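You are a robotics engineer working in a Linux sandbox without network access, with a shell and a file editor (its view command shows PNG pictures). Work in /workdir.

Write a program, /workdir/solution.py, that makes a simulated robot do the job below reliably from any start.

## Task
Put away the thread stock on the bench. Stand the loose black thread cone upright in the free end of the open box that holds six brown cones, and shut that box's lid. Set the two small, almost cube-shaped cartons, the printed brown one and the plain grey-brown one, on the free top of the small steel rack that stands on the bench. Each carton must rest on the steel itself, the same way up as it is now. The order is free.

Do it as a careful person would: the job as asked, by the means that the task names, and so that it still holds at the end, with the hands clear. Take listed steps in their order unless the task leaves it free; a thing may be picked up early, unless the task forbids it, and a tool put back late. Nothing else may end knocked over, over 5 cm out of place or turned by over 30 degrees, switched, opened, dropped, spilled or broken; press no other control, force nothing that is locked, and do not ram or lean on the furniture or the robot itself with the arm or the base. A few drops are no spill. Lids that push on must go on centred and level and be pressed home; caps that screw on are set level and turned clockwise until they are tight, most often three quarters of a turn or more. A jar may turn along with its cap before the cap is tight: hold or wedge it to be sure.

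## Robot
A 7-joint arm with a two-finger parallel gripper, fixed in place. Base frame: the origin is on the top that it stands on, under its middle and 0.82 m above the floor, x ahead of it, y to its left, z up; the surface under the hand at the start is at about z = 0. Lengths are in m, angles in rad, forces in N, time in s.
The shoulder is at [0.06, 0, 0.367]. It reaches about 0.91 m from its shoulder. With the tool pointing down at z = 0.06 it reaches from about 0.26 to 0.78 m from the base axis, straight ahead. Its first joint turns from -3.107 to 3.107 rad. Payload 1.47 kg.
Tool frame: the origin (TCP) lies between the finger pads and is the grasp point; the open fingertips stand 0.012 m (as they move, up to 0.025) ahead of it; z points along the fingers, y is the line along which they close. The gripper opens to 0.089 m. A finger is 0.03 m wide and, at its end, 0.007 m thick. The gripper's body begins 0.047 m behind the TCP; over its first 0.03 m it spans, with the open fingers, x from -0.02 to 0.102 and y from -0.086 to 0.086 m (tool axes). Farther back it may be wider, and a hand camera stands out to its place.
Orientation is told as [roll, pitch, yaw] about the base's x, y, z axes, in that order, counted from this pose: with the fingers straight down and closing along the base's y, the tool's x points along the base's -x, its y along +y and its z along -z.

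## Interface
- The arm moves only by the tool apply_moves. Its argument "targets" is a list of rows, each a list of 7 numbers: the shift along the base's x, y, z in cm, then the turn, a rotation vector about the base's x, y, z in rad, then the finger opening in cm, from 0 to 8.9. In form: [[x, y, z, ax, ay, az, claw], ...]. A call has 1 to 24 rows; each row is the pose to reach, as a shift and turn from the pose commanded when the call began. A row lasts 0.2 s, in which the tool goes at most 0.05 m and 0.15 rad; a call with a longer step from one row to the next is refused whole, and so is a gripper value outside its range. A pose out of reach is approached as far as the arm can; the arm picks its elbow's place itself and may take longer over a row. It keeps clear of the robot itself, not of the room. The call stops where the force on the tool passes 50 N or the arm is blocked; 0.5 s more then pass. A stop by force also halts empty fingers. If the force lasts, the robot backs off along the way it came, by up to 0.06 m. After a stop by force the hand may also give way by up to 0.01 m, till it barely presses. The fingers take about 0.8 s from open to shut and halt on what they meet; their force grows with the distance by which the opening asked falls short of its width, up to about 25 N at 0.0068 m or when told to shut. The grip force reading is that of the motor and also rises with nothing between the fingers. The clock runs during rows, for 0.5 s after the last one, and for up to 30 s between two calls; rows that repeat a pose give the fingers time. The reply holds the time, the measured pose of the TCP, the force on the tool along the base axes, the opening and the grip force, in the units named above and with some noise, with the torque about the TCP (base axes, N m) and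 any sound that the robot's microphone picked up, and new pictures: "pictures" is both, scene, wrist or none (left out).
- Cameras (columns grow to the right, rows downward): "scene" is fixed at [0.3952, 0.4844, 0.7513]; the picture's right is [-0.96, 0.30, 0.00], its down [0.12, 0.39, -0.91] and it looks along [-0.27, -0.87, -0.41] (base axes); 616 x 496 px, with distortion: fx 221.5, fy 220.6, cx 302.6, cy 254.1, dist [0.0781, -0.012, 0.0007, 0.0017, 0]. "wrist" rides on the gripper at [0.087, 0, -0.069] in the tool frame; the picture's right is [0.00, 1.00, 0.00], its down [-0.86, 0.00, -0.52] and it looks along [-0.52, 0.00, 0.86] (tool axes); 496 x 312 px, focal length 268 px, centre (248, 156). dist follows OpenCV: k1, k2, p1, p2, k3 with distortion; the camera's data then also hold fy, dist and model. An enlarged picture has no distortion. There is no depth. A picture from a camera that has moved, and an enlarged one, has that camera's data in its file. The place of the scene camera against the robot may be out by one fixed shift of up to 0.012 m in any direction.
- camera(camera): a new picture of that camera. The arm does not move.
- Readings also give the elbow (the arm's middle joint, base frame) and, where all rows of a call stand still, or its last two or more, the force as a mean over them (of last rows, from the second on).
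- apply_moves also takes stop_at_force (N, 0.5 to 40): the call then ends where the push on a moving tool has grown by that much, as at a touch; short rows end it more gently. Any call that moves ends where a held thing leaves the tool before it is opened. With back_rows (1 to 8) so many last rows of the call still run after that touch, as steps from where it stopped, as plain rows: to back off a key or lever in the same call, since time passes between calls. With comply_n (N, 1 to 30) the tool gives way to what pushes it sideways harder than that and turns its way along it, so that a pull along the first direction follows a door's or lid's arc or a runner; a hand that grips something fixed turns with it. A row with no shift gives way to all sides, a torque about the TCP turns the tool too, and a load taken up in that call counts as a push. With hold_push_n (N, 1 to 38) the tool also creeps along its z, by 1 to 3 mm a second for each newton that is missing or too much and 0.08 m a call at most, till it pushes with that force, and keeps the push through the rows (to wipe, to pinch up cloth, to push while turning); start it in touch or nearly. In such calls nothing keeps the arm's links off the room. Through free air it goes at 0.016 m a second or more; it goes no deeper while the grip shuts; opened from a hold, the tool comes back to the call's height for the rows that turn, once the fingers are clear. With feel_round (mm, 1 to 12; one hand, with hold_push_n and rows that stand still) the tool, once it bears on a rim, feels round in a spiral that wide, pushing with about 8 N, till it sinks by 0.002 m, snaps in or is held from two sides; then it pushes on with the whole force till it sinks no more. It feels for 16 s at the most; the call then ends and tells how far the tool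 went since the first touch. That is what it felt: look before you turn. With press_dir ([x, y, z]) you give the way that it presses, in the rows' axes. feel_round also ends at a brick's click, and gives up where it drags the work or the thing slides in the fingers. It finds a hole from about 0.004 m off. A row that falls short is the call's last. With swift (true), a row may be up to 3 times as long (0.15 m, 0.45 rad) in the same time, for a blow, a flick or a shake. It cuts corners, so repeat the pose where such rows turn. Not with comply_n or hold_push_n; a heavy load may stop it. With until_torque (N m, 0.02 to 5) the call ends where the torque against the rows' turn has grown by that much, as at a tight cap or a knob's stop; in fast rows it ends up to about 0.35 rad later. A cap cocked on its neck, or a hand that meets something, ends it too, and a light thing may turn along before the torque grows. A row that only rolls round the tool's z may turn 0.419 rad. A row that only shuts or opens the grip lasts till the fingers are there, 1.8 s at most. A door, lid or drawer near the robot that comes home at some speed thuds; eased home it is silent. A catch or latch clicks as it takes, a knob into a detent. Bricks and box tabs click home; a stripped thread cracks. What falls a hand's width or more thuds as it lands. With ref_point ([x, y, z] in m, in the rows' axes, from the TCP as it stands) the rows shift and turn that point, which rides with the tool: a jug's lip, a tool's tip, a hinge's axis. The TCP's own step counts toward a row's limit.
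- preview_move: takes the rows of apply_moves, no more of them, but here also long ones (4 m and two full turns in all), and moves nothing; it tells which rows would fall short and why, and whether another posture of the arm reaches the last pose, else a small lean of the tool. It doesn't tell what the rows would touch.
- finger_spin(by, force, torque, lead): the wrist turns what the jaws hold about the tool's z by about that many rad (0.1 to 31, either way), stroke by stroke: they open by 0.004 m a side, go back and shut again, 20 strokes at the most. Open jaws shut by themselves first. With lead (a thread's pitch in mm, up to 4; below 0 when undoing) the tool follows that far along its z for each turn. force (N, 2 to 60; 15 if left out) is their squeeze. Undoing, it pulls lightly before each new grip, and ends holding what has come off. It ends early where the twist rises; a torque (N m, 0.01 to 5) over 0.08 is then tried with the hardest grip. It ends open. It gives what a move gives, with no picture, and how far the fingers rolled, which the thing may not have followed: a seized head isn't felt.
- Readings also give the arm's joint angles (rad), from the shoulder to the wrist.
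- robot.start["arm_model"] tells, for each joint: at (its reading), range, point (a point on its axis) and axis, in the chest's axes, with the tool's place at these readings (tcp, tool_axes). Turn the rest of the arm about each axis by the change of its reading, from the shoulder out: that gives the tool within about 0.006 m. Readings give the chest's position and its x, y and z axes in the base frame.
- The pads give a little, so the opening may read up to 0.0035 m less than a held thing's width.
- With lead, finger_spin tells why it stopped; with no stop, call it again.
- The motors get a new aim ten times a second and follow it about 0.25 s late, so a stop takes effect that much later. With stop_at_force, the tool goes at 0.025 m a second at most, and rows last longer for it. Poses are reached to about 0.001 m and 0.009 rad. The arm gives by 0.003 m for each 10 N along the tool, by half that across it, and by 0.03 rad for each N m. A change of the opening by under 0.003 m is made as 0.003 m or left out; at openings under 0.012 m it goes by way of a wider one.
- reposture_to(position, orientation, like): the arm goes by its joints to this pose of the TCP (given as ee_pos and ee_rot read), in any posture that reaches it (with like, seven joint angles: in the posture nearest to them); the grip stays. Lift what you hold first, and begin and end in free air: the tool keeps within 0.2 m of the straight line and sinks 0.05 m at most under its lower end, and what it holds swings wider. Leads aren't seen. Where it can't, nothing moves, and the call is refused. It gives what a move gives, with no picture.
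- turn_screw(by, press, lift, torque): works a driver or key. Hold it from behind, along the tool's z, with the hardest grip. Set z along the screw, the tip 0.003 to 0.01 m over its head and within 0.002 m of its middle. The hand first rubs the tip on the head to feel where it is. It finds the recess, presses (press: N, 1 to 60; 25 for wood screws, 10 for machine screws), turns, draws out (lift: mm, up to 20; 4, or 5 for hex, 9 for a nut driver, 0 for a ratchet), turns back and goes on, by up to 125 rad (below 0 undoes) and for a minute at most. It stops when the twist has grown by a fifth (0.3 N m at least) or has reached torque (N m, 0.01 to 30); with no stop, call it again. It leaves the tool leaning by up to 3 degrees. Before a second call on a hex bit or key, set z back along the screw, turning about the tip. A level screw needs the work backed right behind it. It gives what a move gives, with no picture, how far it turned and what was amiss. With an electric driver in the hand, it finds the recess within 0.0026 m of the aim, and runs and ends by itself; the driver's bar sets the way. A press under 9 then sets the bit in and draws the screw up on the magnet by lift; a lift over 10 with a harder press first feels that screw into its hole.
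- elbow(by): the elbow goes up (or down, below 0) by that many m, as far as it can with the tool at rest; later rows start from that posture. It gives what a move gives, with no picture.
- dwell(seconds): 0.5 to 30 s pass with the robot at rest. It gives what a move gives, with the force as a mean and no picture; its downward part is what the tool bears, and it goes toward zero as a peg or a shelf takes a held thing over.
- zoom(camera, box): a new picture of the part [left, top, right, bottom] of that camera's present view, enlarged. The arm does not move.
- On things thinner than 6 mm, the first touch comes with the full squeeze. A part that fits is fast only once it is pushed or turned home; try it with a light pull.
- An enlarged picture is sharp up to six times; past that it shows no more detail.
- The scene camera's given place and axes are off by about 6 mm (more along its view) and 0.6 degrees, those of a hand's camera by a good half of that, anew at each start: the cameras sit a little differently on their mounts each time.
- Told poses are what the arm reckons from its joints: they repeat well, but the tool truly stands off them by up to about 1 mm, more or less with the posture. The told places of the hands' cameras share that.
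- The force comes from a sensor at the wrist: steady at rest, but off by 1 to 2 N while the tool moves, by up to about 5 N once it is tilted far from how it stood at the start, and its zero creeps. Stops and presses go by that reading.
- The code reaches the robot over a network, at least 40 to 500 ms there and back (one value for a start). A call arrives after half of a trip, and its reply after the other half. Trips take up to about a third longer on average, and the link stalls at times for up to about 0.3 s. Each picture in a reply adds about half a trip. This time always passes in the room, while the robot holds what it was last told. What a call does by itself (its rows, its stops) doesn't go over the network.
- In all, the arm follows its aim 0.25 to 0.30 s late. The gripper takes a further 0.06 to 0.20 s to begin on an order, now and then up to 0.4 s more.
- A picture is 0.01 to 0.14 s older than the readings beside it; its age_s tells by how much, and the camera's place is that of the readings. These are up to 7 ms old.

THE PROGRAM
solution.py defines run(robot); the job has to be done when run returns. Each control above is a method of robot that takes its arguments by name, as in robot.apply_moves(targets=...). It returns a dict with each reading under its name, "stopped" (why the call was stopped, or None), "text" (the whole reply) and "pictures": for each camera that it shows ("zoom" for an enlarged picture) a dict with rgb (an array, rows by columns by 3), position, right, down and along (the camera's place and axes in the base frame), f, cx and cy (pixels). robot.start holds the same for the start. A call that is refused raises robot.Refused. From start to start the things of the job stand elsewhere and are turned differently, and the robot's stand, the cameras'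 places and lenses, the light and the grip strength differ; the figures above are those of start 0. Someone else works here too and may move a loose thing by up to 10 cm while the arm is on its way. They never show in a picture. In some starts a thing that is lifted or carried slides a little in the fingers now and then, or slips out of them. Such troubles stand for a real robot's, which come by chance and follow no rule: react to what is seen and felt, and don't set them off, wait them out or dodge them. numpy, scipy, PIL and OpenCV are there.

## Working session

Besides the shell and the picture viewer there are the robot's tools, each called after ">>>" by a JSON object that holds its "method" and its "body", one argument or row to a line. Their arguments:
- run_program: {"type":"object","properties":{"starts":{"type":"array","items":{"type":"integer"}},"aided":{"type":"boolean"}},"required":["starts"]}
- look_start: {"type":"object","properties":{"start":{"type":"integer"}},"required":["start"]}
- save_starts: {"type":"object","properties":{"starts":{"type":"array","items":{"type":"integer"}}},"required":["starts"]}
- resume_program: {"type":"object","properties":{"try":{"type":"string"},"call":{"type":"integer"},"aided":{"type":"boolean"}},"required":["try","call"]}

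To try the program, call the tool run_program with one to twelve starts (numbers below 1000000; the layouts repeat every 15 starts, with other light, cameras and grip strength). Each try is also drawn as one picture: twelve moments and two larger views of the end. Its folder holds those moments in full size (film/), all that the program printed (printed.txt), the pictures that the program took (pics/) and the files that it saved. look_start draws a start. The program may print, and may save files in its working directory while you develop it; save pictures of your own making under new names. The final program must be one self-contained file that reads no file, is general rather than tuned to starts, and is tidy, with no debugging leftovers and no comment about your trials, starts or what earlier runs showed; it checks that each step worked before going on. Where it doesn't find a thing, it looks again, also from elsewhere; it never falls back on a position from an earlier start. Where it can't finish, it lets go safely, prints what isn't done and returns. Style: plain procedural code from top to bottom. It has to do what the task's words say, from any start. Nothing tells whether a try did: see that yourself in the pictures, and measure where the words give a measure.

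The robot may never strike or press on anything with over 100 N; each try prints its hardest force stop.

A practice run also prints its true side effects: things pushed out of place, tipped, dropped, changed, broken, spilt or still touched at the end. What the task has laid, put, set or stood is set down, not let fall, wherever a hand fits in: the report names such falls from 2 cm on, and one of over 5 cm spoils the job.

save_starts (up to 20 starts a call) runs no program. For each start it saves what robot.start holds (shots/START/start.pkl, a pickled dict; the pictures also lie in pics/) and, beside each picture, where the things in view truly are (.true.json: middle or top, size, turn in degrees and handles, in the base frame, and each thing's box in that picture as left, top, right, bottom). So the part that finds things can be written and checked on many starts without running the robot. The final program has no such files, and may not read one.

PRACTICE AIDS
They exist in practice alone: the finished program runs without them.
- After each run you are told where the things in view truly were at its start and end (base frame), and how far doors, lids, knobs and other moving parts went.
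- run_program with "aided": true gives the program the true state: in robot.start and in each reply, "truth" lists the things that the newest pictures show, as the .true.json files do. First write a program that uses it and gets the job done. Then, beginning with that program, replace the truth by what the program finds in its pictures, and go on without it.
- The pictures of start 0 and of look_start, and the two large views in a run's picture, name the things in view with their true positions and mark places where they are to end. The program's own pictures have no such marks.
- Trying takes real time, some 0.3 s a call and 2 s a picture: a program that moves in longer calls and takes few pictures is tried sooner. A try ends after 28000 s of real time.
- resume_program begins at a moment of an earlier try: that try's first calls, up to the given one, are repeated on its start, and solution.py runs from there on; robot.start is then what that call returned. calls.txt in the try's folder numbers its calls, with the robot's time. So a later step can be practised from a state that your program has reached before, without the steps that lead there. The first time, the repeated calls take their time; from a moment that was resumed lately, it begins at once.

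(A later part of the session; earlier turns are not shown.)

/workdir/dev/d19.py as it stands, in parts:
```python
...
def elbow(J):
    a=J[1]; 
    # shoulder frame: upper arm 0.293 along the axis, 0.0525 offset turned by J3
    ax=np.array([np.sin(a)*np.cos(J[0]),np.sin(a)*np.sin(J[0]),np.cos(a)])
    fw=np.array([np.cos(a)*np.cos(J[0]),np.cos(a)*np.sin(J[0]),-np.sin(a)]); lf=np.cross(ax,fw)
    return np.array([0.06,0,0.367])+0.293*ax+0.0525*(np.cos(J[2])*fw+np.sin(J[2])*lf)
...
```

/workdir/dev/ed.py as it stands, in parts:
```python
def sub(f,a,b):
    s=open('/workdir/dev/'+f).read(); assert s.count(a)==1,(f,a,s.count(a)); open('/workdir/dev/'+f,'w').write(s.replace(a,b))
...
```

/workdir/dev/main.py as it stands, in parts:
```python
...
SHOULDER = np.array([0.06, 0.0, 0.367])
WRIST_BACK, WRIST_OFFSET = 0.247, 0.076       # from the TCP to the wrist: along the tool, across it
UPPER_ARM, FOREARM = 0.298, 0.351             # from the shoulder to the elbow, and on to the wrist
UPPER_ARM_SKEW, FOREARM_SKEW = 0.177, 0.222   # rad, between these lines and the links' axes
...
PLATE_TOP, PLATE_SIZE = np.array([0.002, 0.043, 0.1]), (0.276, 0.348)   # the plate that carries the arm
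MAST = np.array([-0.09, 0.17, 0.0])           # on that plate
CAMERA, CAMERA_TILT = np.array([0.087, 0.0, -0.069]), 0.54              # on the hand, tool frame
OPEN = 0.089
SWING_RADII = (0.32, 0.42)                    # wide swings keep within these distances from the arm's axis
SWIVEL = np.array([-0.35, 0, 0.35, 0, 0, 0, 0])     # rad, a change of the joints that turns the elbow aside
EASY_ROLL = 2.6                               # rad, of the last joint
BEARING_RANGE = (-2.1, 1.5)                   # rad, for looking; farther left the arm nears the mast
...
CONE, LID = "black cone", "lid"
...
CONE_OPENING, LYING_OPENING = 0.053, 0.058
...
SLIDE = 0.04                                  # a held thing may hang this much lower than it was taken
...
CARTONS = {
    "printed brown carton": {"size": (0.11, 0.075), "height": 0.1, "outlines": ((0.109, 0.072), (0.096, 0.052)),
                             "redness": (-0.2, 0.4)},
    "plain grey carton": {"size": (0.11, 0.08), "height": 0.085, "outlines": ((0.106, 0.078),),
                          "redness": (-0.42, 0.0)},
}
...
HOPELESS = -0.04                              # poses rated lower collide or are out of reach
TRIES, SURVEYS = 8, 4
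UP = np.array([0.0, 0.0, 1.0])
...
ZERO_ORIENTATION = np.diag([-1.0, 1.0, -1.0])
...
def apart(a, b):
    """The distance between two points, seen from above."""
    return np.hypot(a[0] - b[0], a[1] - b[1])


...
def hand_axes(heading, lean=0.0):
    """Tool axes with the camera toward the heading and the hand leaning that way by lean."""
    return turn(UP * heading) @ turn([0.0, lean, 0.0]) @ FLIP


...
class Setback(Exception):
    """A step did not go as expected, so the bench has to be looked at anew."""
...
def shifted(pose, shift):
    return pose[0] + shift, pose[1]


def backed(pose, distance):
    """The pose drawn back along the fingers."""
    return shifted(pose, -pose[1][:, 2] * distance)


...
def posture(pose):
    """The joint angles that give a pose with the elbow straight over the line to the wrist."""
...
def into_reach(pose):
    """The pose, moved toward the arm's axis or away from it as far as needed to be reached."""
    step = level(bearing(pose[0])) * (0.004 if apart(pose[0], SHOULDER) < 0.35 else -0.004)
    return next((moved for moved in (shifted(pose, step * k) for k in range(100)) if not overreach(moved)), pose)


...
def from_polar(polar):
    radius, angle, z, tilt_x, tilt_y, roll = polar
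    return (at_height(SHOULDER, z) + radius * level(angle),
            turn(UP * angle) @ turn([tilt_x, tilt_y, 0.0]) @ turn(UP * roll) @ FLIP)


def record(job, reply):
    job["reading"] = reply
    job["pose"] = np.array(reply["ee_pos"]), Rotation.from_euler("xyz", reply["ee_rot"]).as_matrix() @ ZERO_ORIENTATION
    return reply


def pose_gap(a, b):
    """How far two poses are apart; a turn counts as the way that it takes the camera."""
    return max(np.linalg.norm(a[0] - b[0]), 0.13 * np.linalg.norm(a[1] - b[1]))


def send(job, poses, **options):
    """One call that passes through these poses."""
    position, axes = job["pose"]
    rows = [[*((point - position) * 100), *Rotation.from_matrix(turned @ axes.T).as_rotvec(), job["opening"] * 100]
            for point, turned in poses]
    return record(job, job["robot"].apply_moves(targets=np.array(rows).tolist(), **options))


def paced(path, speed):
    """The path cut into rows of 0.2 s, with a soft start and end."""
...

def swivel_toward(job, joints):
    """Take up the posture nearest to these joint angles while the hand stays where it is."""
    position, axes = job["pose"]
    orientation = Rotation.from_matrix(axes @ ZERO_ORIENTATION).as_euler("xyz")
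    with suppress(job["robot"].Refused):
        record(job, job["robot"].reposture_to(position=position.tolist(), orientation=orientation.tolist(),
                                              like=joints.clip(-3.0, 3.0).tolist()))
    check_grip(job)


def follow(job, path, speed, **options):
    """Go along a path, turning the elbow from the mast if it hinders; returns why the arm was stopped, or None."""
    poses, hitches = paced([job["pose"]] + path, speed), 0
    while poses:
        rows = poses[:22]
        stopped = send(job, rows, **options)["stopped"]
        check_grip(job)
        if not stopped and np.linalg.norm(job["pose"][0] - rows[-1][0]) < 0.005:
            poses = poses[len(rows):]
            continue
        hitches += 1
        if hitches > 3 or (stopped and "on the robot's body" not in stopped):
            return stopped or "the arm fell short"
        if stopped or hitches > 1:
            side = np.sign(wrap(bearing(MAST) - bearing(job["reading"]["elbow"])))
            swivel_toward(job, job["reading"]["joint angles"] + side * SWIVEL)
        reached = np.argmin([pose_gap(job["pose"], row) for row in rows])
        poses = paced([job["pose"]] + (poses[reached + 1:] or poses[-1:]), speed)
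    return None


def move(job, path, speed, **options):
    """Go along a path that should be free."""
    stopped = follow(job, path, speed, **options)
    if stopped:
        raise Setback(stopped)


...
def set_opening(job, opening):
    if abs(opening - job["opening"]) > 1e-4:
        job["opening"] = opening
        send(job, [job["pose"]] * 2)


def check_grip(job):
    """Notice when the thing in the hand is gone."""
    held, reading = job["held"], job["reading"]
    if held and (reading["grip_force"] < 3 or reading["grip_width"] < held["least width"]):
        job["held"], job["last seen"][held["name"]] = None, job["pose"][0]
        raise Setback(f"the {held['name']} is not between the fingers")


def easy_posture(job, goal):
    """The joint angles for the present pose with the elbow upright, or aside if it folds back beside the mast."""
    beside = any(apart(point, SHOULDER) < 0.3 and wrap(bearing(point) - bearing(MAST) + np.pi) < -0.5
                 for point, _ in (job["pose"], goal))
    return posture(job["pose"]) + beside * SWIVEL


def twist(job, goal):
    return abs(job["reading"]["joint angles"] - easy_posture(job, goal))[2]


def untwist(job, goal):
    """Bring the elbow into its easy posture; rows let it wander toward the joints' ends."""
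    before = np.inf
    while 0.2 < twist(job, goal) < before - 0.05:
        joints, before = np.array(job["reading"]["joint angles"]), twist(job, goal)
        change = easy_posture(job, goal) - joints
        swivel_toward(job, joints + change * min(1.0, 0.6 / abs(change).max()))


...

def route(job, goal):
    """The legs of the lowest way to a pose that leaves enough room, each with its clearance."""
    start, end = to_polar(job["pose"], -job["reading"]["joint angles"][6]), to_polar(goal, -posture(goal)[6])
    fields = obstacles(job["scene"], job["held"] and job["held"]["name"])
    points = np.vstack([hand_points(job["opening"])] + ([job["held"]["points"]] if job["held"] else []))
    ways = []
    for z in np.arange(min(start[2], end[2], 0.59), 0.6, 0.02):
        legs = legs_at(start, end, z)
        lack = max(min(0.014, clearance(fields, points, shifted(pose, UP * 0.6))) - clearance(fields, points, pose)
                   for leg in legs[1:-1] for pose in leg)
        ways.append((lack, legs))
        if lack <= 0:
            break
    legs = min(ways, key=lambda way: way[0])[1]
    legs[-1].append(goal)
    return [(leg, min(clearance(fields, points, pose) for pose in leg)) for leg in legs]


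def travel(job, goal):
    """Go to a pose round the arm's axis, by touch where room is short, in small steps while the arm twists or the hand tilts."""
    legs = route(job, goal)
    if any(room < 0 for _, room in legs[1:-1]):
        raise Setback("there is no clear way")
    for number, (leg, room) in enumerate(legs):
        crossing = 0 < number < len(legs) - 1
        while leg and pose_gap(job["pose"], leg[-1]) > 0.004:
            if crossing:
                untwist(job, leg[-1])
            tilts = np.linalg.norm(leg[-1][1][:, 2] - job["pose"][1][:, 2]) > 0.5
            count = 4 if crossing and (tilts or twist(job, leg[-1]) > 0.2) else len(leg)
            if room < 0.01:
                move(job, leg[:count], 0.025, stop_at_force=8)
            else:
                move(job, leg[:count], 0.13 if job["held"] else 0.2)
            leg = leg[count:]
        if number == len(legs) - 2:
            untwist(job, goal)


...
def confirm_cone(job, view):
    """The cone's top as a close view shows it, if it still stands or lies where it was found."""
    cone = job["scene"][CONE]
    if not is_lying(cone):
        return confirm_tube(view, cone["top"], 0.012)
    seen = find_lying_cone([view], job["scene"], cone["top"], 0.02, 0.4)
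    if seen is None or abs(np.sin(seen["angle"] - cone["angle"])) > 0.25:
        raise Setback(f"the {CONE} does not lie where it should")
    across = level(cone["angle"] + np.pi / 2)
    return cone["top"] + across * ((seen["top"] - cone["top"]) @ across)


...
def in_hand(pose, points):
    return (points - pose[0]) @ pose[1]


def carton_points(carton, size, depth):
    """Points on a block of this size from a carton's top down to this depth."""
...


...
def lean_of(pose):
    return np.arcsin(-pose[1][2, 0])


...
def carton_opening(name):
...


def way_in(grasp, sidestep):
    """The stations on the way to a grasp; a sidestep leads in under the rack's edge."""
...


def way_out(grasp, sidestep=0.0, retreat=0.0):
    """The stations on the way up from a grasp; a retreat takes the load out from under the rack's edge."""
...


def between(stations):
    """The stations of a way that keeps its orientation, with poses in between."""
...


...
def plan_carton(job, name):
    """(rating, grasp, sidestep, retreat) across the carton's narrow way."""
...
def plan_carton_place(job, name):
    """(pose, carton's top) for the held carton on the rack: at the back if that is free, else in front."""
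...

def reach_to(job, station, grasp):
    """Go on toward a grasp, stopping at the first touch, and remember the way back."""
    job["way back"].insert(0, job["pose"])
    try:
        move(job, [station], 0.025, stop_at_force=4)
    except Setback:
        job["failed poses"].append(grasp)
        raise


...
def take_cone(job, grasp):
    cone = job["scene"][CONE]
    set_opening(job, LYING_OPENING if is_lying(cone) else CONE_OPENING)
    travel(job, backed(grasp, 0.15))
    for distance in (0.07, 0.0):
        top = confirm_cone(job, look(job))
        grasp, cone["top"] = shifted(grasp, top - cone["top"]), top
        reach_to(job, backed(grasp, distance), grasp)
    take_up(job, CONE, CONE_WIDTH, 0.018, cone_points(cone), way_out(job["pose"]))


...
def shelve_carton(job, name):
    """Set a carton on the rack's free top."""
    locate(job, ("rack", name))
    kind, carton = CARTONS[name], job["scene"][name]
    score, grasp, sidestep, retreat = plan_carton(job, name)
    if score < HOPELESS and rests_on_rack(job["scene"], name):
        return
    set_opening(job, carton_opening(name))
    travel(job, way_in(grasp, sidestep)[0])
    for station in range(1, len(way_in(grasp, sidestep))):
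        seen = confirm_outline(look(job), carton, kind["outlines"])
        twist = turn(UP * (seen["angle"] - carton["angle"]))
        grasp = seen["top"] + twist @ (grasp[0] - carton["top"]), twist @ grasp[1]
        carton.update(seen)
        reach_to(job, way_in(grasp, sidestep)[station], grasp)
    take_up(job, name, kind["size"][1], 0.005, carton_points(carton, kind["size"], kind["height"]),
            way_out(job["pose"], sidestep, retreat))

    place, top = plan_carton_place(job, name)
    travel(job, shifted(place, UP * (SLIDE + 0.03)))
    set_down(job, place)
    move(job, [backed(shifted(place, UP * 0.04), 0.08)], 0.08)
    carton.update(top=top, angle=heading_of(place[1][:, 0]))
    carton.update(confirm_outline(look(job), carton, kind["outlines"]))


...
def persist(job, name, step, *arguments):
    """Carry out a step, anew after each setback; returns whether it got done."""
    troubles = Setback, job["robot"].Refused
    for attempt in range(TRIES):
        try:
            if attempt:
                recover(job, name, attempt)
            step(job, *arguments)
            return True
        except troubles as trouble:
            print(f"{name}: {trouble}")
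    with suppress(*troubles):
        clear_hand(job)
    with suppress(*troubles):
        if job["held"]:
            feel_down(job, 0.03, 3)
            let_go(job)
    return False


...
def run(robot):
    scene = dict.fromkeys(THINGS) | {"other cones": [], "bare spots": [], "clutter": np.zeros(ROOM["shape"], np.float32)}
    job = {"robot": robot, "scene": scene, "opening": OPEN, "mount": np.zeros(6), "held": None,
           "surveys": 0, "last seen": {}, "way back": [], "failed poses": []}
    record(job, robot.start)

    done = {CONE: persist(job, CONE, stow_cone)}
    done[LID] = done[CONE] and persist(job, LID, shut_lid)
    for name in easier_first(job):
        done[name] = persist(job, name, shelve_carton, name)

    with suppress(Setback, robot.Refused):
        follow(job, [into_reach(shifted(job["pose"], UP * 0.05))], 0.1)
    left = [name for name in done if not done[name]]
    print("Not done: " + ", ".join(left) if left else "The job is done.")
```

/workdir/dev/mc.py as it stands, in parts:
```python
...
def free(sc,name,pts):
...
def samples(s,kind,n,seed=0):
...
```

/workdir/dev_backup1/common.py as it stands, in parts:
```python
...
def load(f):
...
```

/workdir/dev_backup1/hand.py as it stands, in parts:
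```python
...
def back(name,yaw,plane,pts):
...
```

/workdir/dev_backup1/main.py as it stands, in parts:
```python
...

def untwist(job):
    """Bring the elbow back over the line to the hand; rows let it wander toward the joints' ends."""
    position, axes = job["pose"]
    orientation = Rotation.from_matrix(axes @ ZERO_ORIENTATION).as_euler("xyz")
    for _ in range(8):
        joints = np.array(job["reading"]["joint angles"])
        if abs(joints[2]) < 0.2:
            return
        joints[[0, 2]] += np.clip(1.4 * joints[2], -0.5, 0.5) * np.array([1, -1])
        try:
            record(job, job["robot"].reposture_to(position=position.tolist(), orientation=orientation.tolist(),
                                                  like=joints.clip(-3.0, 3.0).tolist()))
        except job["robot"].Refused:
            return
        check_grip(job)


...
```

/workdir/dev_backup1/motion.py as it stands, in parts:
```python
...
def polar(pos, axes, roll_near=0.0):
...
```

View /workdir/runs/025_start60/film.png

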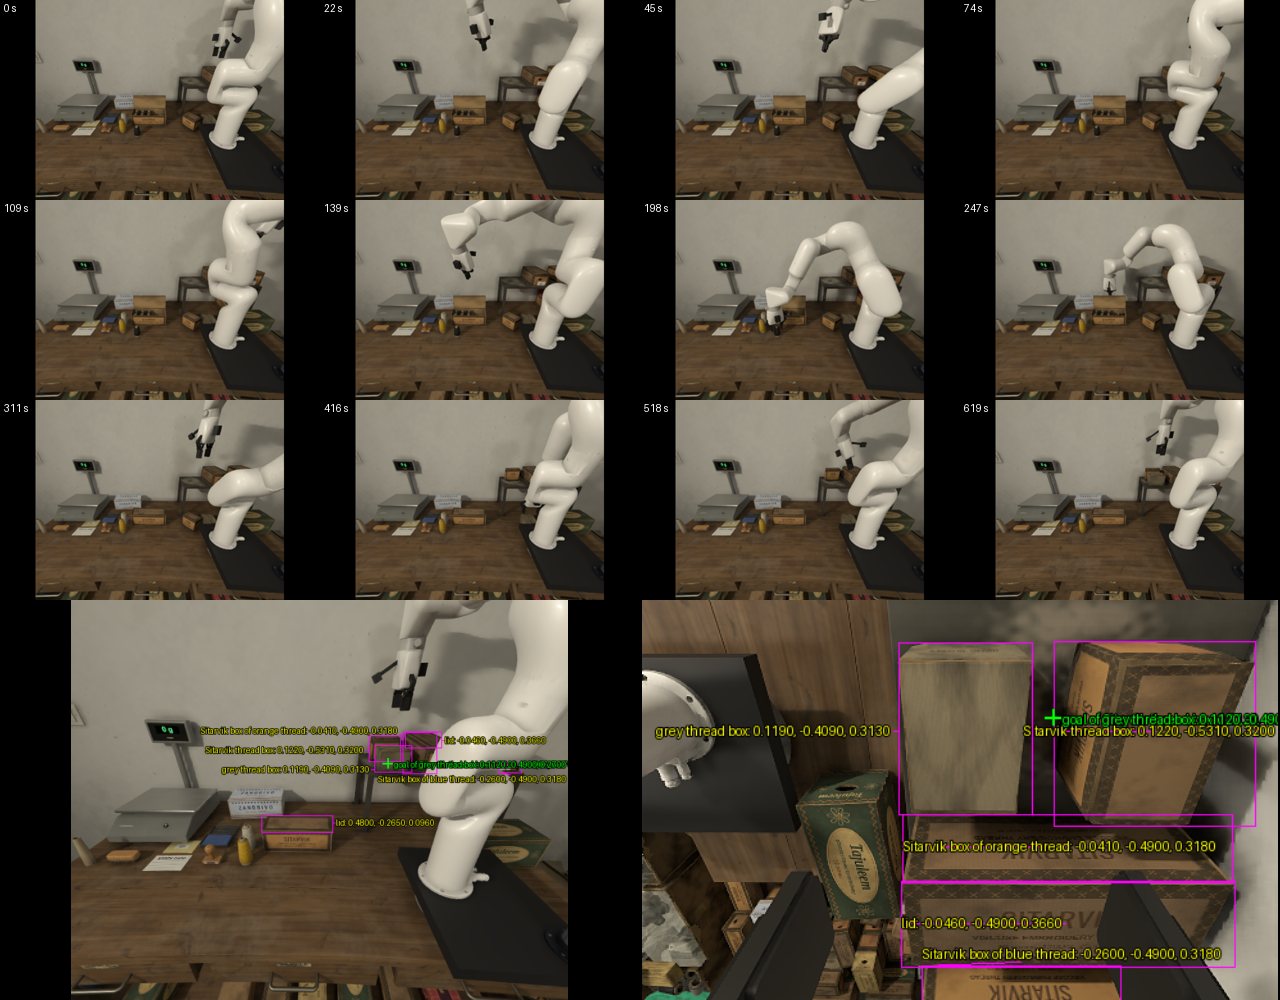

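```bash
cd /workdir; cat > dev/d20.py <<'E'
import glob,re,ast,json,sys
import numpy as np
sys.path.insert(0,'dev')
from d19 import elbow,seg
for d in sorted(glob.glob('runs/0*')):
    try: cam=np.array(json.load(open(d+'/pics/000_scene.json'))['position']); L=open(d+'/log.txt').read().split('\n')
    except Exception: continue
    for l in L:
        m=re.match(r'  \[(\d+)\] t=\S+ pos=(\[.*?\]).*J=(\[.*?\])',l)
        if m and 'blocked' in l:
            J=ast.literal_eval(m[3]); e=elbow(J)
            print(d[5:],m[1],'cam',cam.round(2),'pos',m[2],'J',J[:4],'elbow',e.round(3),re.search(r'\(.*?\)',l.split('blocked')[1])[0] if '(' in l.split('blocked')[1] else '')
E
python3 dev/d20.py; python3 dev/d19.py | tail -48
```

```text
015_start31 132 cam [0.4  0.48 0.59] pos [0.6004, -0.0582, 0.0528] J [-0.049, 1.323, -0.134, 2.072] elbow [ 0.356 -0.022  0.388] (hand on something outside)
023_start60 208 cam [0.4  0.48 0.59] pos [0.036, -0.2187, 0.2934] J [-1.585, -0.932, -0.08, 2.847] elbow [0.059 0.204 0.584] (arm near the robot's body)
023_start60 209 cam [0.4  0.48 0.59] pos [0.0357, -0.2185, 0.2951] J [-1.585, -0.934, -0.08, 2.843] elbow [0.059 0.204 0.583] (arm near the robot's body)
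023_start60 211 cam [0.4  0.48 0.59] pos [0.0357, -0.2183, 0.2953] J [-1.583, -0.934, -0.082, 2.843] elbow [0.058 0.204 0.583] (arm near the robot's body)
023_start60 212 cam [0.4  0.48 0.59] pos [0.0357, -0.2181, 0.2953] J [-1.583, -0.935, -0.082, 2.843] elbow [0.058 0.205 0.583] (arm near the robot's body)
023_start60 213 cam [0.4  0.48 0.59] pos [0.0357, -0.2183, 0.2958] J [-1.581, -0.937, -0.082, 2.843] elbow [0.058 0.205 0.583] (forearm on the robot's body)
023_start60 214 cam [0.4  0.48 0.59] pos [0.0352, -0.2185, 0.2977] J [-1.581, -0.939, -0.082, 2.838] elbow [0.058 0.206 0.582] (forearm on the robot's body)
023_start60 215 cam [0.4  0.48 0.59] pos [0.0347, -0.2186, 0.2982] J [-1.583, -0.939, -0.084, 2.836] elbow [0.058 0.206 0.582] (forearm on the robot's body)
023_start60 216 cam [0.4  0.48 0.59] pos [0.034, -0.2175, 0.3021] J [-1.583, -0.941, -0.084, 2.824] elbow [0.058 0.206 0.582] (forearm on the robot's body)
023_start60 217 cam [0.4  0.48 0.59] pos [0.0335, -0.2172, 0.3019] J [-1.583, -0.939, -0.086, 2.824] elbow [0.058 0.206 0.582] (forearm on the robot's body)
023_start60 218 cam [0.4  0.48 0.59] pos [0.0325, -0.2167, 0.3238] J [-1.58, -0.948, -0.082, 2.766] elbow [0.058 0.207 0.58 ] (forearm on the robot's body)
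023_start62 162 cam [0.39 0.49 0.75] pos [0.0448, -0.3015, 0.3221] J [-1.492, -0.59, -0.108, 2.583] elbow [0.045 0.119 0.64 ] (arm near the robot's body)
025_start43 151 cam [0.4  0.49 0.75] pos [0.199, -0.2222, 0.3338] J [-0.993, -0.759, -0.009, 2.653] elbow [-0.03   0.137  0.616] (arm near the robot's body)
025_start43 189 cam [0.4  0.49 0.75] pos [0.1995, -0.2229, 0.3314] J [-0.963, -0.759, -0.033, 2.662] elbow [-0.035  0.133  0.616] (arm near the robot's body)
025_start43 190 cam [0.4  0.49 0.75] pos [0.1994, -0.2227, 0.3319] J [-0.963, -0.761, -0.033, 2.66] elbow [-0.035  0.134  0.615] (arm near the robot's body)
025_start60 144 cam [0.4  0.48 0.59] pos [0.1633, -0.2203, 0.3156] J [-1.445, -0.866, 0.264, 2.74] elbow [0.05  0.191 0.595] (arm near the robot's body)
025_start60 145 cam [0.4  0.48 0.59] pos [0.1628, -0.22, 0.3145] J [-1.445, -0.864, 0.264, 2.74] elbow [0.05  0.19  0.596] (arm near the robot's body)
025_start60 146 cam [0.4  0.48 0.59] pos [0.1628, -0.2199, 0.3146] J [-1.445, -0.866, 0.264, 2.74] elbow [0.05  0.191 0.595] (arm near the robot's body)
011_start19 [0.06 0.64 0.74] boom (np.float64(0.177), 135, [0.04, 0.09, 0.65]) pole (np.float64(0.119), 48) 
011_start20 [0.39 0.49 0.59] boom (np.float64(0.039), 60, [0.02, 0.2, 0.59]) pole (np.float64(0.078), 61) 
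011_start25 [0.39 0.64 0.75] boom (np.float64(0.148), 243, [-0.02, 0.12, 0.63]) pole (np.float64(0.073), 62) 
011_start26 [0.4  0.48 0.59] boom (np.float64(0.035), 66, [0.02, 0.2, 0.58]) pole (np.float64(0.069), 213) 
011_start27 [0.4  0.48 0.59] boom (np.float64(0.037), 64, [0.04, 0.22, 0.57]) pole (np.float64(0.109), 133) 
011_start3 [0.22 0.64 0.74] boom (np.float64(0.172), 47, [-0.08, 0.05, 0.62]) pole (np.float64(0.124), 47) 
018_start19 [0.06 0.64 0.74] boom (np.float64(0.147), 366, [-0.02, 0.1, 0.64]) pole (np.float64(0.1), 366) 
018_start20 [0.39 0.49 0.59] boom (np.float64(0.061), 223, [0.07, 0.2, 0.58]) pole (np.float64(0.074), 249) 
018_start26 [0.4  0.48 0.59] boom (np.float64(0.066), 221, [0.06, 0.19, 0.6]) pole (np.float64(0.072), 124) 
018_start3 [0.22 0.64 0.74] boom (np.float64(0.163), 41, [-0.03, 0.06, 0.65]) pole (np.float64(0.13), 41) 
018_start40 [0.4  0.49 0.75] boom (np.float64(0.151), 236, [-0.03, 0.09, 0.64]) pole (np.float64(0.099), 236) 
018_start7 [0.4  0.48 0.59] boom (np.float64(0.039), 199, [0.04, 0.21, 0.57]) pole (np.float64(0.081), 168) 
019_start41 [0.4  0.48 0.75] boom (np.float64(0.15), 171, [0.0, 0.11, 0.64]) pole (np.float64(0.094), 170) 
019_start42 [0.39 0.49 0.59] boom (np.float64(0.071), 223, [0.08, 0.19, 0.59]) pole (np.float64(0.077), 160) 
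019_start43 [0.4  0.49 0.75] boom (np.float64(0.145), 123, [-0.02, 0.13, 0.62]) pole (np.float64(0.07), 125) 
019_start44 [0.4  0.48 0.59] boom (np.float64(0.055), 144, [0.06, 0.2, 0.58]) pole (np.float64(0.084), 124) 
019_start45 [0.4  0.48 0.59] boom (np.float64(0.063), 149, [0.07, 0.2, 0.59]) pole (np.float64(0.115), 129) 
019_start46 [0.4  0.63 0.75] boom (np.float64(0.148), 142, [-0.05, 0.11, 0.62]) pole (np.float64(0.067), 143) 
019_start47 [0.39 0.49 0.75] boom (np.float64(0.147), 126, [-0.0, 0.12, 0.63]) pole (np.float64(0.099), 126) 
019_start48 [0.06 0.65 0.74] boom (np.float64(0.156), 53, [-0.02, 0.07, 0.64]) pole (np.float64(0.118), 53) 
019_start49 [ 0.23 -0.49  0.75] boom (np.float64(0.092), 39, [0.0, -0.0, 0.66]) pole (np.float64(0.17), 36) 
019_start50 [0.4  0.48 0.59] boom (np.float64(0.064), 130, [0.08, 0.2, 0.58]) pole (np.float64(0.076), 119) 
019_start51 [0.39 0.64 0.74] boom (np.float64(0.192), 69, [0.1, 0.15, 0.62]) pole (np.float64(0.185), 0) 
019_start52 [0.22 0.64 0.75] boom (np.float64(0.151), 219, [-0.01, 0.12, 0.63]) pole (np.float64(0.09), 219) 
022_start42 [0.39 0.49 0.59] boom (np.float64(0.065), 148, [0.07, 0.2, 0.59]) pole (np.float64(0.079), 119) 
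022_start43 [0.4  0.49 0.75] boom (np.float64(0.145), 123, [-0.02, 0.14, 0.62]) pole (np.float64(0.083), 123) 
023_start53 [0.4  0.48 0.59] boom (np.float64(0.057), 136, [0.07, 0.2, 0.59]) pole (np.float64(0.108), 117) 
023_start54 [0.4  0.48 0.59] boom (np.float64(0.07), 129, [0.06, 0.18, 0.6]) pole (np.float64(0.092), 122) 
023_start55 [0.4  0.48 0.59] boom (np.float64(0.059), 162, [0.07, 0.2, 0.59]) pole (np.float64(0.074), 143) 
023_start56 [0.4  0.48 0.75] boom (np.float64(0.146), 113, [-0.03, 0.13, 0.62]) pole (np.float64(0.074), 113) 
023_start57 [0.4  0.48 0.59] boom (np.float64(0.065), 121, [0.06, 0.19, 0.6]) pole (np.float64(0.073), 114) 
023_start58 [0.41 0.63 0.75] boom (np.float64(0.15), 213, [-0.05, 0.1, 0.63]) pole (np.float64(0.082), 213) 
023_start59 [0.4  0.48 0.59] boom (np.float64(0.06), 162, [0.07, 0.2, 0.58]) pole (np.float64(0.122), 45) 
023_start60 [0.4  0.48 0.59] boom (np.float64(0.049), 218, [0.06, 0.21, 0.58]) pole (np.float64(0.109), 146) BLOCKED
023_start61 [0.4  0.48 0.59] boom (np.float64(0.051), 0, [0.07, 0.23, 0.56]) pole (np.float64(0.066), 2) 
023_start62 [0.39 0.49 0.75] boom (np.float64(0.144), 120, [-0.03, 0.13, 0.62]) pole (np.float64(0.076), 120) BLOCKED
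023_start63 [0.39 0.64 0.75] boom (np.float64(0.175), 79, [0.06, 0.19, 0.6]) pole (np.float64(0.112), 142) 
023_start64 [0.06 0.65 0.74] boom (np.float64(0.162), 42, [-0.02, 0.06, 0.65]) pole (np.float64(0.091), 185) 
025_start42 [0.39 0.49 0.59] boom (np.float64(0.064), 174, [0.06, 0.19, 0.6]) pole (np.float64(0.077), 167) 
025_start43 [0.4  0.49 0.75] boom (np.float64(0.145), 146, [-0.02, 0.14, 0.62]) pole (np.float64(0.066), 189) BLOCKED
025_start55 [0.4  0.48 0.59] boom (np.float64(0.086), 194, [-0.02, 0.12, 0.63]) pole (np.float64(0.086), 194) 
025_start58 [0.41 0.63 0.75] boom (np.float64(0.152), 2, [-0.01, 0.11, 0.63]) pole (np.float64(0.098), 2) 
025_start60 [0.4  0.48 0.59] boom (np.float64(0.05), 222, [0.06, 0.21, 0.58]) pole (np.float64(0.087), 170) BLOCKED
025_start61 [0.4  0.48 0.59] boom (np.float64(0.051), 0, [0.07, 0.23, 0.56]) pole (np.float64(0.065), 2) 
025_start62 [0.39 0.49 0.75] boom (np.float64(0.146), 184, [-0.0, 0.12, 0.63]) pole (np.float64(0.101), 184) 
```

```bash
cd /workdir; cat dev/mc.py; echo ------; cat dev/d18.py; cat dev/ed.py; ls dev
```

```text
import sys,copy; sys.path.insert(0,'dev')
from d9 import *
from main import *
cv2.setNumThreads(1)
def scene_of(s):
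    f=f'dev/scene{s}.pkl'
    if not os.path.exists(f):
        views,m,hm=get(s)
        scene = dict.fromkeys(THINGS) | {"other cones": [], "bare spots": [], "clutter": np.zeros(ROOM["shape"], np.float32)}
        job={'scene':scene,'last seen':{}}
        scene["bench"], scene["bare spots"] = bench_colour(views, hm), bare_spots(hm)
        find_things(job,views,hm,list(THINGS)); scene['clutter']=clutter_heights(scene,hm)
        pickle.dump(scene,open(f,'wb'))
    return pickle.load(open(f,'rb'))
I=(np.zeros(3),np.eye(3))
def free(sc,name,pts):
    pts=pts[pts[:,2]>0.012]
    return clearance(obstacles(sc,name),pts,I)>=0.004
def samples(s,kind,n,seed=0):
    rng=np.random.default_rng(seed+s); base=scene_of(s); k=0
    while k<n:
        sc=copy.deepcopy(base); a=rng.uniform(0,2*np.pi); d=rng.uniform(0.05,0.1)
        if kind in('stand','lie'):
            sc[CONE]['top']=sc[CONE]['top']+level(a)*d
            if not free(sc,CONE,np.vstack([cone_points(sc[CONE]),cone_points(sc[CONE])+UP*0.013])): continue
            if kind=='lie': sc[CONE]={'top':at_height(sc[CONE]['top']-level(a)*0.04,0.038),'angle':a+np.pi+rng.normal()*0.15}
            name=CONE
        else:
            sc['box']['lid']=0.0; sc[CONE]=None
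            job={'scene':sc,'failed poses':[]}
            if 'order' not in base: base['order']=easier_first(job)
            name=base['order'][k%2]
            if k%2: sc[base['order'][0]]={'top':sc['rack']['top']+sc['rack']['front']*RACK_SLOTS[0]+UP*0.095,'angle':sc['rack']['angle']+np.pi/2}
            sc[name]['top']=sc[name]['top']+level(a)*d; sc[name]['angle']+=rng.normal()*0.15
            if not free(sc,name,carton_points(sc[name],CARTONS[name]['size'],0.07)): continue
        k+=1
        yield name,{'scene':sc,'failed poses':[]}
if __name__=='__main__':
  kind,n=sys.argv[1],int(sys.argv[2])
  for s in map(int,sys.argv[3:]):
    R=[]; t=time.time()
    for name,job in samples(s,kind,n):
        if name==CONE:
            r=-1 if kind=='lie' else plan_cone(job)[0]
            if r<HOPELESS/2: r=plan_cone_rescue(job)[0]
        else:
            r=plan_carton(job,name)[0]
        R.append(r)
        if r<-0.03: print('   ',name[:5],job['scene'][name]['top'][:2],round(np.degrees(job['scene'][name].get('angle',0))),round(r,3))
    R=np.array(R); print(kind,s,'bad',(R<HOPELESS).sum(),'poor',(R<-0.02).sum(),'of',n,'%.1fs each'%((time.time()-t)/n),flush=True)
------
import sys; sys.path.insert(0,'dev')
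from mc import *
base=scene_of(13) if os.path.exists('dev/scene13.pkl') else scene_of(11)
print(base['rack'])
for x,y,a in ((0.082,-0.306,92),(0.082,-0.32,92),(0.12,-0.32,60),(0.05,-0.31,0),(0.05,-0.33,10),(0.2,-0.31,92),(0.26,-0.33,130),(0.0,-0.3,92),(0.04,-0.22,90)):
    sc=copy.deepcopy(base); sc['box']['lid']=0.0; sc[CONE]=None
    sc['printed brown carton']=None
    x+=sc['rack']['top'][0]-0.112
    sc['plain grey carton']={'top':np.array([x,y,0.081]),'angle':np.radians(a)}
    t=time.time(); r=plan_carton({'scene':sc,'failed poses':[]},'plain grey carton')
    print(round(x,3),y,a,round(r[0],4),r[1][0].round(3),round(np.degrees(heading_of(r[1][1][:,0]))),round(lean_of(r[1]),2),r[2].round(2),r[3].round(2),'%.1fs'%(time.time()-t))
def sub(f,a,b):
    s=open('/workdir/dev/'+f).read(); assert s.count(a)==1,(f,a,s.count(a)); open('/workdir/dev/'+f,'w').write(s.replace(a,b))
def between(f,a,b,new):
    s=open('/workdir/dev/'+f).read(); i=s.index(a); j=s.index(b,i+1) if b else len(s); open('/workdir/dev/'+f,'w').write(s[:i]+new+s[j:])
build.sh
common.py
d1.py
d10.py
d11.py
d12.py
d13.py
d14.py
d15.py
d16.py
d17.py
d18.py
d19.py
d2.py
d20.py
d3.py
d4.py
d5.py
d6.py
d7.py
d8.py
d9.py
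ed.py
ev.py
hand.py
k1.py
lying.pkl
main.py
mc.py
mont.py
motion.py
mount12.npy
mount2.npy
mount3.npy
mount7.npy
p1.py
p2.py
p3.py
p4.py
p5.py
s0.pkl
s11.pkl
s12.pkl
s14.pkl
s2.pkl
s3.pkl
s7.pkl
scene0.pkl
scene11.pkl
scene12.pkl
scene2.pkl
scene3.pkl
scene7.pkl
sl.py
sm.py
t1.py
t2.py
t3.py
tail.py
topple.py
vis0.py
vis1.py
vis2.py
```

```bash
cd /workdir/dev; cp -r ../dev ../dev_backup2 2>/dev/null; python3 - <<'E'
from ed import *
between('p4.py','def swivel_toward','def move(job', '''def follow(job, path, speed, **options):
    """Go along a path; returns why the arm was stopped, or None."""
    poses, hitches = paced([job["pose"]] + path, speed), 0
    while poses:
        rows = poses[:22]
        stopped = send(job, rows, **options)["stopped"]
        check_grip(job)
        if not stopped and np.linalg.norm(job["pose"][0] - rows[-1][0]) < 0.005:
            poses = poses[len(rows):]
            continue
        hitches += 1
        if stopped or hitches > 2:
            return stopped or "the arm fell short"
        reached = np.argmin([pose_gap(job["pose"], row) for row in rows])
        poses = paced([job["pose"]] + (poses[reached + 1:] or poses[-1:]), speed)
    return None


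''')
sub('p4.py','''    """Go along a path that should be free."""
    stopped = follow(job, path, speed, **options)
    if stopped:
        raise Setback(stopped)
''','''    """Go along a path that should be free; if it is not, the grasp being tried is to blame."""
    stopped = follow(job, path, speed, **options)
    if stopped:
        job["failed poses"] += job["grasp tried"]
        raise Setback(stopped)
''')
between('p4.py','def easy_posture','def route(job', '''def twist(job):
    return abs(job["reading"]["joint angles"][2])


def untwist(job):
    """Bring the elbow back upright; rows let it wander toward the joints' ends."""
    before = np.inf
    while 0.2 < twist(job) < before - 0.05:
        (position, axes), joints, before = job["pose"], np.array(job["reading"]["joint angles"]), twist(job)
        change = posture(job["pose"]) - joints
        joints = np.clip(joints + change * min(1.0, 0.6 / abs(change).max()), -3.0, 3.0)
        orientation = Rotation.from_matrix(axes @ ZERO_ORIENTATION).as_euler("xyz")
        with suppress(job["robot"].Refused):
            record(job, job["robot"].reposture_to(position=position.tolist(), orientation=orientation.tolist(), like=joints.tolist()))
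        check_grip(job)


def raised(polar, z):
    """A polar pose raised to height z; near the arm's axis it also leans out, lest the elbow fold back onto the mast."""
    rise = max(z - polar[2], 0.0)
    lack = max(SWING_RADII[0] - apart(backed(from_polar(polar), WRIST_BACK)[0], SHOULDER), 0.0)
    return polar + [0.0, 0.0, rise, 0.0, lack / WRIST_BACK * min(rise / 0.2, 1.0), 0.0]


def legs_at(start, end, z):
    """The way between two polar poses that crosses over at height z: rise, draw in, swing, reach out, sink."""
    swings = int(np.ceil(abs(end[1] - start[1]) / 0.6))
    inner = [raised(np.append(np.clip(polar[0], *SWING_RADII), polar[1:]), z) for polar in (start, end)]
    stations = [start, raised(start, z), *np.linspace(*inner, swings + 1 if swings > 1 else 0), raised(end, z), end]
    return [[into_reach(from_polar(polar)) for polar in np.linspace(a, b, 16)] for a, b in zip(stations, stations[1:])]


''')
sub('p4.py','untwist(job, leg[-1])','untwist(job)')
sub('p4.py','twist(job, leg[-1]) > 0.2','twist(job) > 0.2')
sub('p4.py','untwist(job, goal)','untwist(job)')
sub('p1.py','''MAST = np.array([-0.09, 0.17, 0.0])           # on that plate
''','')
sub('p1.py','''SWIVEL = np.array([-0.35, 0, 0.35, 0, 0, 0, 0])     # rad, a change of the joints that turns the elbow aside
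''','')
sub('p5.py','''def reach_to(job, station, grasp):
    """Go on toward a grasp, stopping at the first touch, and remember the way back."""
    job["way back"].insert(0, job["pose"])
    try:
        move(job, [station], 0.025, stop_at_force=4)
    except Setback:
        job["failed poses"].append(grasp)
        raise
''','''def reach_to(job, station):
    """Go on toward a grasp, stopping at the first touch, and remember the way back."""
    job["way back"].insert(0, job["pose"])
    move(job, [station], 0.025, stop_at_force=4)
''')
sub('p5.py','reach_to(job, backed(grasp, distance), grasp)','reach_to(job, backed(grasp, distance))')
sub('p5.py','reach_to(job, way_in(grasp, sidestep)[station], grasp)','reach_to(job, way_in(grasp, sidestep)[station])')
sub('p5.py','''    cone = job["scene"][CONE]
    set_opening(job, LYING_OPENING''','''    cone, job["grasp tried"] = job["scene"][CONE], [grasp]
    set_opening(job, LYING_OPENING''')
sub('p5.py','''        return
    set_opening(job, carton_opening(name))
''','''        return
    job["grasp tried"] = [grasp]
    set_opening(job, carton_opening(name))
''')
sub('p5.py','''    for attempt in range(TRIES):
        try:
''','''    for attempt in range(TRIES):
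        job["grasp tried"] = []
        try:
''')
sub('p5.py','"way back": [], "failed poses": []}','"way back": [], "grasp tried": [], "failed poses": []}')
E
sh build.sh; cd ..; cat > dev/d21.py <<'E'
# elbow fold-back and room on the first / last legs for close-in cartons
import sys; sys.path.insert(0,'dev')
from mc import *
import main
def fold(pose):
    J=posture(pose); return -UPPER_ARM*np.sin(J[1]+UPPER_ARM_SKEW)
old=lambda polar,z: polar+[0,0,max(z-polar[2],0),0,0,0]
new=main.raised
for s in map(int,sys.argv[2:]):
  for name,job in samples(s,'carton',int(sys.argv[1])):
    sc=job['scene']; r,grasp,side,ret=plan_carton(job,name)
    if r<HOPELESS: continue
    kind=CARTONS[name]; pts=carton_points(sc[name],kind['size'],kind['height'])
    job|={'opening':kind['size'][1]-0.005,'held':{'name':name,'grasp':grasp,'points':in_hand(grasp,np.vstack([pts,pts-UP*SLIDE]))}}
    job['pose']=way_out(grasp,side,ret)[-1]; job['reading']={'joint angles':posture(job['pose'])}
    place,_=plan_carton_place(job,name); out=''
    for f in (old,new):
        main.raised=f
        legs=route(job,shifted(place,UP*0.07))
        out+=' | fold %.3f z %.2f rooms %s'%(max(fold(p) for l,_ in legs for p in l),max(p[0][2] for l,_ in legs for p in l),[m for _,m in legs])
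    job['held']=None; job['opening']=carton_opening(name); job['pose']=(np.array([0.4,-0.25,0.25]),hand_axes(1.5)); job['reading']={'joint angles':posture(job['pose'])}
    for f in (old,new):
        main.raised=f
        legs=route(job,way_in(grasp,side)[0])
        out+=' | f %.3f z %.2f %s'%(max(fold(p) for l,_ in legs for p in l),legs[-1][0][0][0][2],[m for _,m in legs][-2:])
    print(s,name[:5],grasp[0][:2].round(2),'r %.2f lean %.1f'%(apart(grasp[0],SHOULDER),lean_of(grasp)),out,flush=True)
E
timeout 550 python3 dev/d21.py 10 0 11 12
```

```text
1400 main.py
0 print [ 0.25 -0.21] r 0.29 lean -0.0  | fold 0.142 z 0.42 rooms [0.03, 0.03, 0.02, 0.02, 0.02, 0.02] | fold 0.115 z 0.42 rooms [0.03, 0.03, 0.02, 0.02, 0.02, 0.02] | f 0.093 z 0.23 [0.03, 0.03] | f 0.093 z 0.23 [0.03, 0.03]
0 plain [ 0.12 -0.25] r 0.26 lean -0.0  | fold 0.165 z 0.40 rooms [0.02, 0.02, 0.02] | fold 0.123 z 0.40 rooms [0.02, 0.014, 0.02] | f 0.159 z 0.31 [0.02, 0.02] | f 0.129 z 0.31 [0.02, 0.02]
0 print [ 0.19 -0.26] r 0.29 lean 0.1  | fold 0.158 z 0.42 rooms [0.01, 0.014, 0.02] | fold 0.122 z 0.42 rooms [0.01, 0.014, 0.02] | f 0.141 z 0.24 [0.014, 0.03] | f 0.134 z 0.24 [0.014, 0.03]
0 print [ 0.25 -0.23] r 0.30 lean -0.0  | fold 0.131 z 0.42 rooms [0.03, 0.02, 0.02] | fold 0.111 z 0.42 rooms [0.03, 0.02, 0.02] | f 0.080 z 0.23 [0.02, 0.03] | f 0.080 z 0.23 [0.02, 0.03]
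0 plain [ 0.01 -0.29] r 0.30 lean 0.1  | fold 0.164 z 0.50 rooms [0.006, 0.02, 0.02] | fold 0.133 z 0.50 rooms [0.006, 0.014, 0.02] | f 0.169 z 0.41 [0.02, 0.02] | f 0.131 z 0.41 [0.02, 0.01]
0 print [ 0.19 -0.25] r 0.28 lean -0.1  | fold 0.166 z 0.42 rooms [0.014, 0.02, 0.02] | fold 0.130 z 0.44 rooms [0.014, 0.02, 0.02] | f 0.149 z 0.24 [0.014, 0.02] | f 0.141 z 0.24 [0.014, 0.02]
0 plain [ 0.06 -0.28] r 0.28 lean 0.1  | fold 0.184 z 0.50 rooms [0.01, 0.02, 0.02] | fold 0.146 z 0.50 rooms [0.01, 0.02, 0.02] | f 0.189 z 0.41 [0.02, 0.02] | f 0.147 z 0.41 [0.02, 0.02]
0 print [ 0.23 -0.17] r 0.24 lean -0.0  | fold 0.189 z 0.42 rooms [0.03, 0.03, 0.02, 0.02, 0.02, 0.02] | fold 0.146 z 0.42 rooms [0.02, 0.03, 0.02, 0.02, 0.02, 0.02] | f 0.156 z 0.23 [0.03, 0.03] | f 0.156 z 0.23 [0.03, 0.03]
0 plain [ 0.14 -0.21] r 0.22 lean -0.0  | fold 0.202 z 0.40 rooms [0.014, 0.02, 0.02] | fold 0.153 z 0.42 rooms [0.01, 0.02, 0.02] | f 0.187 z 0.25 [0.014, 0.014] | f 0.166 z 0.25 [0.014, 0.014]
11 print [ 0.21 -0.16] r 0.22 lean 0.1  | fold 0.184 z 0.42 rooms [0.02, 0.03, 0.02, 0.02, 0.02, 0.02] | fold 0.142 z 0.42 rooms [0.02, 0.03, 0.02, 0.02, 0.02, 0.02] | f 0.134 z 0.22 [0.03, 0.03] | f 0.134 z 0.22 [0.03, 0.03]
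11 plain [ 0.1  -0.21] r 0.21 lean -0.1  | fold 0.191 z 0.40 rooms [0.014, 0.02, 0.02] | fold 0.142 z 0.40 rooms [0.014, 0.014, 0.02] | f 0.174 z 0.31 [0.02, 0.03] | f 0.139 z 0.31 [0.02, 0.03]
11 print [ 0.21 -0.19] r 0.24 lean -0.0  | fold 0.182 z 0.42 rooms [0.03, 0.02, 0.02] | fold 0.139 z 0.42 rooms [0.02, 0.014, 0.02] | f 0.146 z 0.23 [0.03, 0.03] | f 0.146 z 0.23 [0.03, 0.03]
11 print [ 0.18 -0.16] r 0.20 lean 0.2  | fold 0.188 z 0.42 rooms [0.004, 0.02, 0.02] | fold 0.145 z 0.42 rooms [0.002, 0.02, 0.02] | f 0.136 z 0.24 [0.014, 0.02] | f 0.131 z 0.26 [0.02, 0.02]
11 plain [ 0.07 -0.29] r 0.29 lean 0.1  | fold 0.204 z 0.50 rooms [0.014, 0.02, 0.02] | fold 0.163 z 0.50 rooms [0.014, 0.02, 0.02] | f 0.179 z 0.41 [0.02, 0.03] | f 0.138 z 0.41 [0.02, 0.03]
11 print [ 0.22 -0.26] r 0.30 lean -0.0  | fold 0.123 z 0.42 rooms [0.02, 0.02, 0.02] | fold 0.109 z 0.42 rooms [0.02, 0.02, 0.02] | f 0.070 z 0.23 [0.03, 0.03] | f 0.070 z 0.23 [0.03, 0.03]
11 plain [ 0.01 -0.29] r 0.30 lean 0.1  | fold 0.194 z 0.50 rooms [0.03, 0.02, 0.02] | fold 0.155 z 0.50 rooms [0.03, 0.02, 0.02] | f 0.209 z 0.41 [0.03, 0.03] | f 0.170 z 0.41 [0.02, 0.03]
11 print [ 0.14 -0.29] r 0.30 lean 0.1  | fold 0.158 z 0.42 rooms [0.01, 0.02, 0.02] | fold 0.122 z 0.42 rooms [0.006, 0.014, 0.02] | f 0.154 z 0.30 [0.02, 0.03] | f 0.131 z 0.30 [0.02, 0.03]
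11 plain [ 0.02 -0.27] r 0.27 lean -0.0  | fold 0.156 z 0.50 rooms [0.01, 0.02, 0.02] | fold 0.129 z 0.50 rooms [0.01, 0.02, 0.02] | f 0.156 z 0.41 [0.02, 0.02] | f 0.123 z 0.41 [0.02, 0.014]
12 print [ 0.12 -0.27] r 0.28 lean 0.3  | fold 0.199 z 0.44 rooms [0.006, 0.02, 0.02] | fold 0.153 z 0.42 rooms [0.006, 0.014, 0.02] | f 0.193 z 0.36 [0.014, 0.02] | f 0.157 z 0.36 [0.014, 0.02]
12 plain [ 0.04 -0.24] r 0.24 lean -0.0  | fold 0.182 z 0.40 rooms [0.02, 0.014, 0.02] | fold 0.134 z 0.40 rooms [0.02, 0.014, 0.02] | f 0.182 z 0.41 [0.02, 0.02] | f 0.143 z 0.41 [0.02, 0.02]
12 print [ 0.21 -0.18] r 0.23 lean -0.0  | fold 0.193 z 0.42 rooms [0.014, 0.03, 0.02, 0.02, 0.02, 0.02] | fold 0.150 z 0.42 rooms [0.014, 0.03, 0.02, 0.02, 0.02, 0.02] | f 0.162 z 0.23 [0.03, 0.03] | f 0.162 z 0.23 [0.03, 0.03]
12 plain [ 0.1  -0.24] r 0.24 lean -0.0  | fold 0.188 z 0.40 rooms [0.03, 0.02, 0.02] | fold 0.138 z 0.40 rooms [0.03, 0.014, 0.02] | f 0.185 z 0.31 [0.02, 0.03] | f 0.149 z 0.31 [0.02, 0.03]
12 print [ 0.21 -0.27] r 0.31 lean 0.2  | fold 0.083 z 0.42 rooms [0.014, 0.02, 0.02] | fold 0.083 z 0.42 rooms [0.014, 0.02, 0.02] | f 0.005 z 0.22 [0.03, 0.03] | f 0.005 z 0.22 [0.03, 0.03]
12 plain [ 0.01 -0.27] r 0.27 lean 0.2  | fold 0.213 z 0.48 rooms [0.014, 0.014, 0.02] | fold 0.158 z 0.40 rooms [0.014, 0.014, 0.02] | f 0.200 z 0.41 [0.02, 0.03] | f 0.156 z 0.41 [0.014, 0.03]
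12 print [ 0.23 -0.24] r 0.30 lean -0.0  | fold 0.130 z 0.42 rooms [0.006, 0.02, 0.02] | fold 0.111 z 0.42 rooms [0.006, 0.02, 0.02] | f 0.078 z 0.23 [0.03, 0.03] | f 0.078 z 0.23 [0.03, 0.03]
12 plain [-0.01 -0.3 ] r 0.30 lean -0.5  | fold 0.161 z 0.50 rooms [0.014, 0.02, 0.02] | fold 0.131 z 0.50 rooms [0.014, 0.02, 0.02] | f 0.111 z 0.41 [0.02, 0.014] | f 0.106 z 0.41 [0.02, 0.014]
12 print [ 0.22 -0.26] r 0.31 lean 0.1  | fold 0.107 z 0.42 rooms [0.02, 0.02, 0.02] | fold 0.107 z 0.42 rooms [0.02, 0.02, 0.02] | f 0.045 z 0.22 [0.03, 0.03] | f 0.045 z 0.22 [0.03, 0.03]
12 plain [-0.03 -0.28] r 0.29 lean 0.1  | fold 0.168 z 0.50 rooms [0.01, 0.02, 0.02] | fold 0.135 z 0.50 rooms [0.01, 0.02, 0.02] | f 0.157 z 0.41 [0.02, 0.02] | f 0.123 z 0.41 [0.02, 0.014]
```

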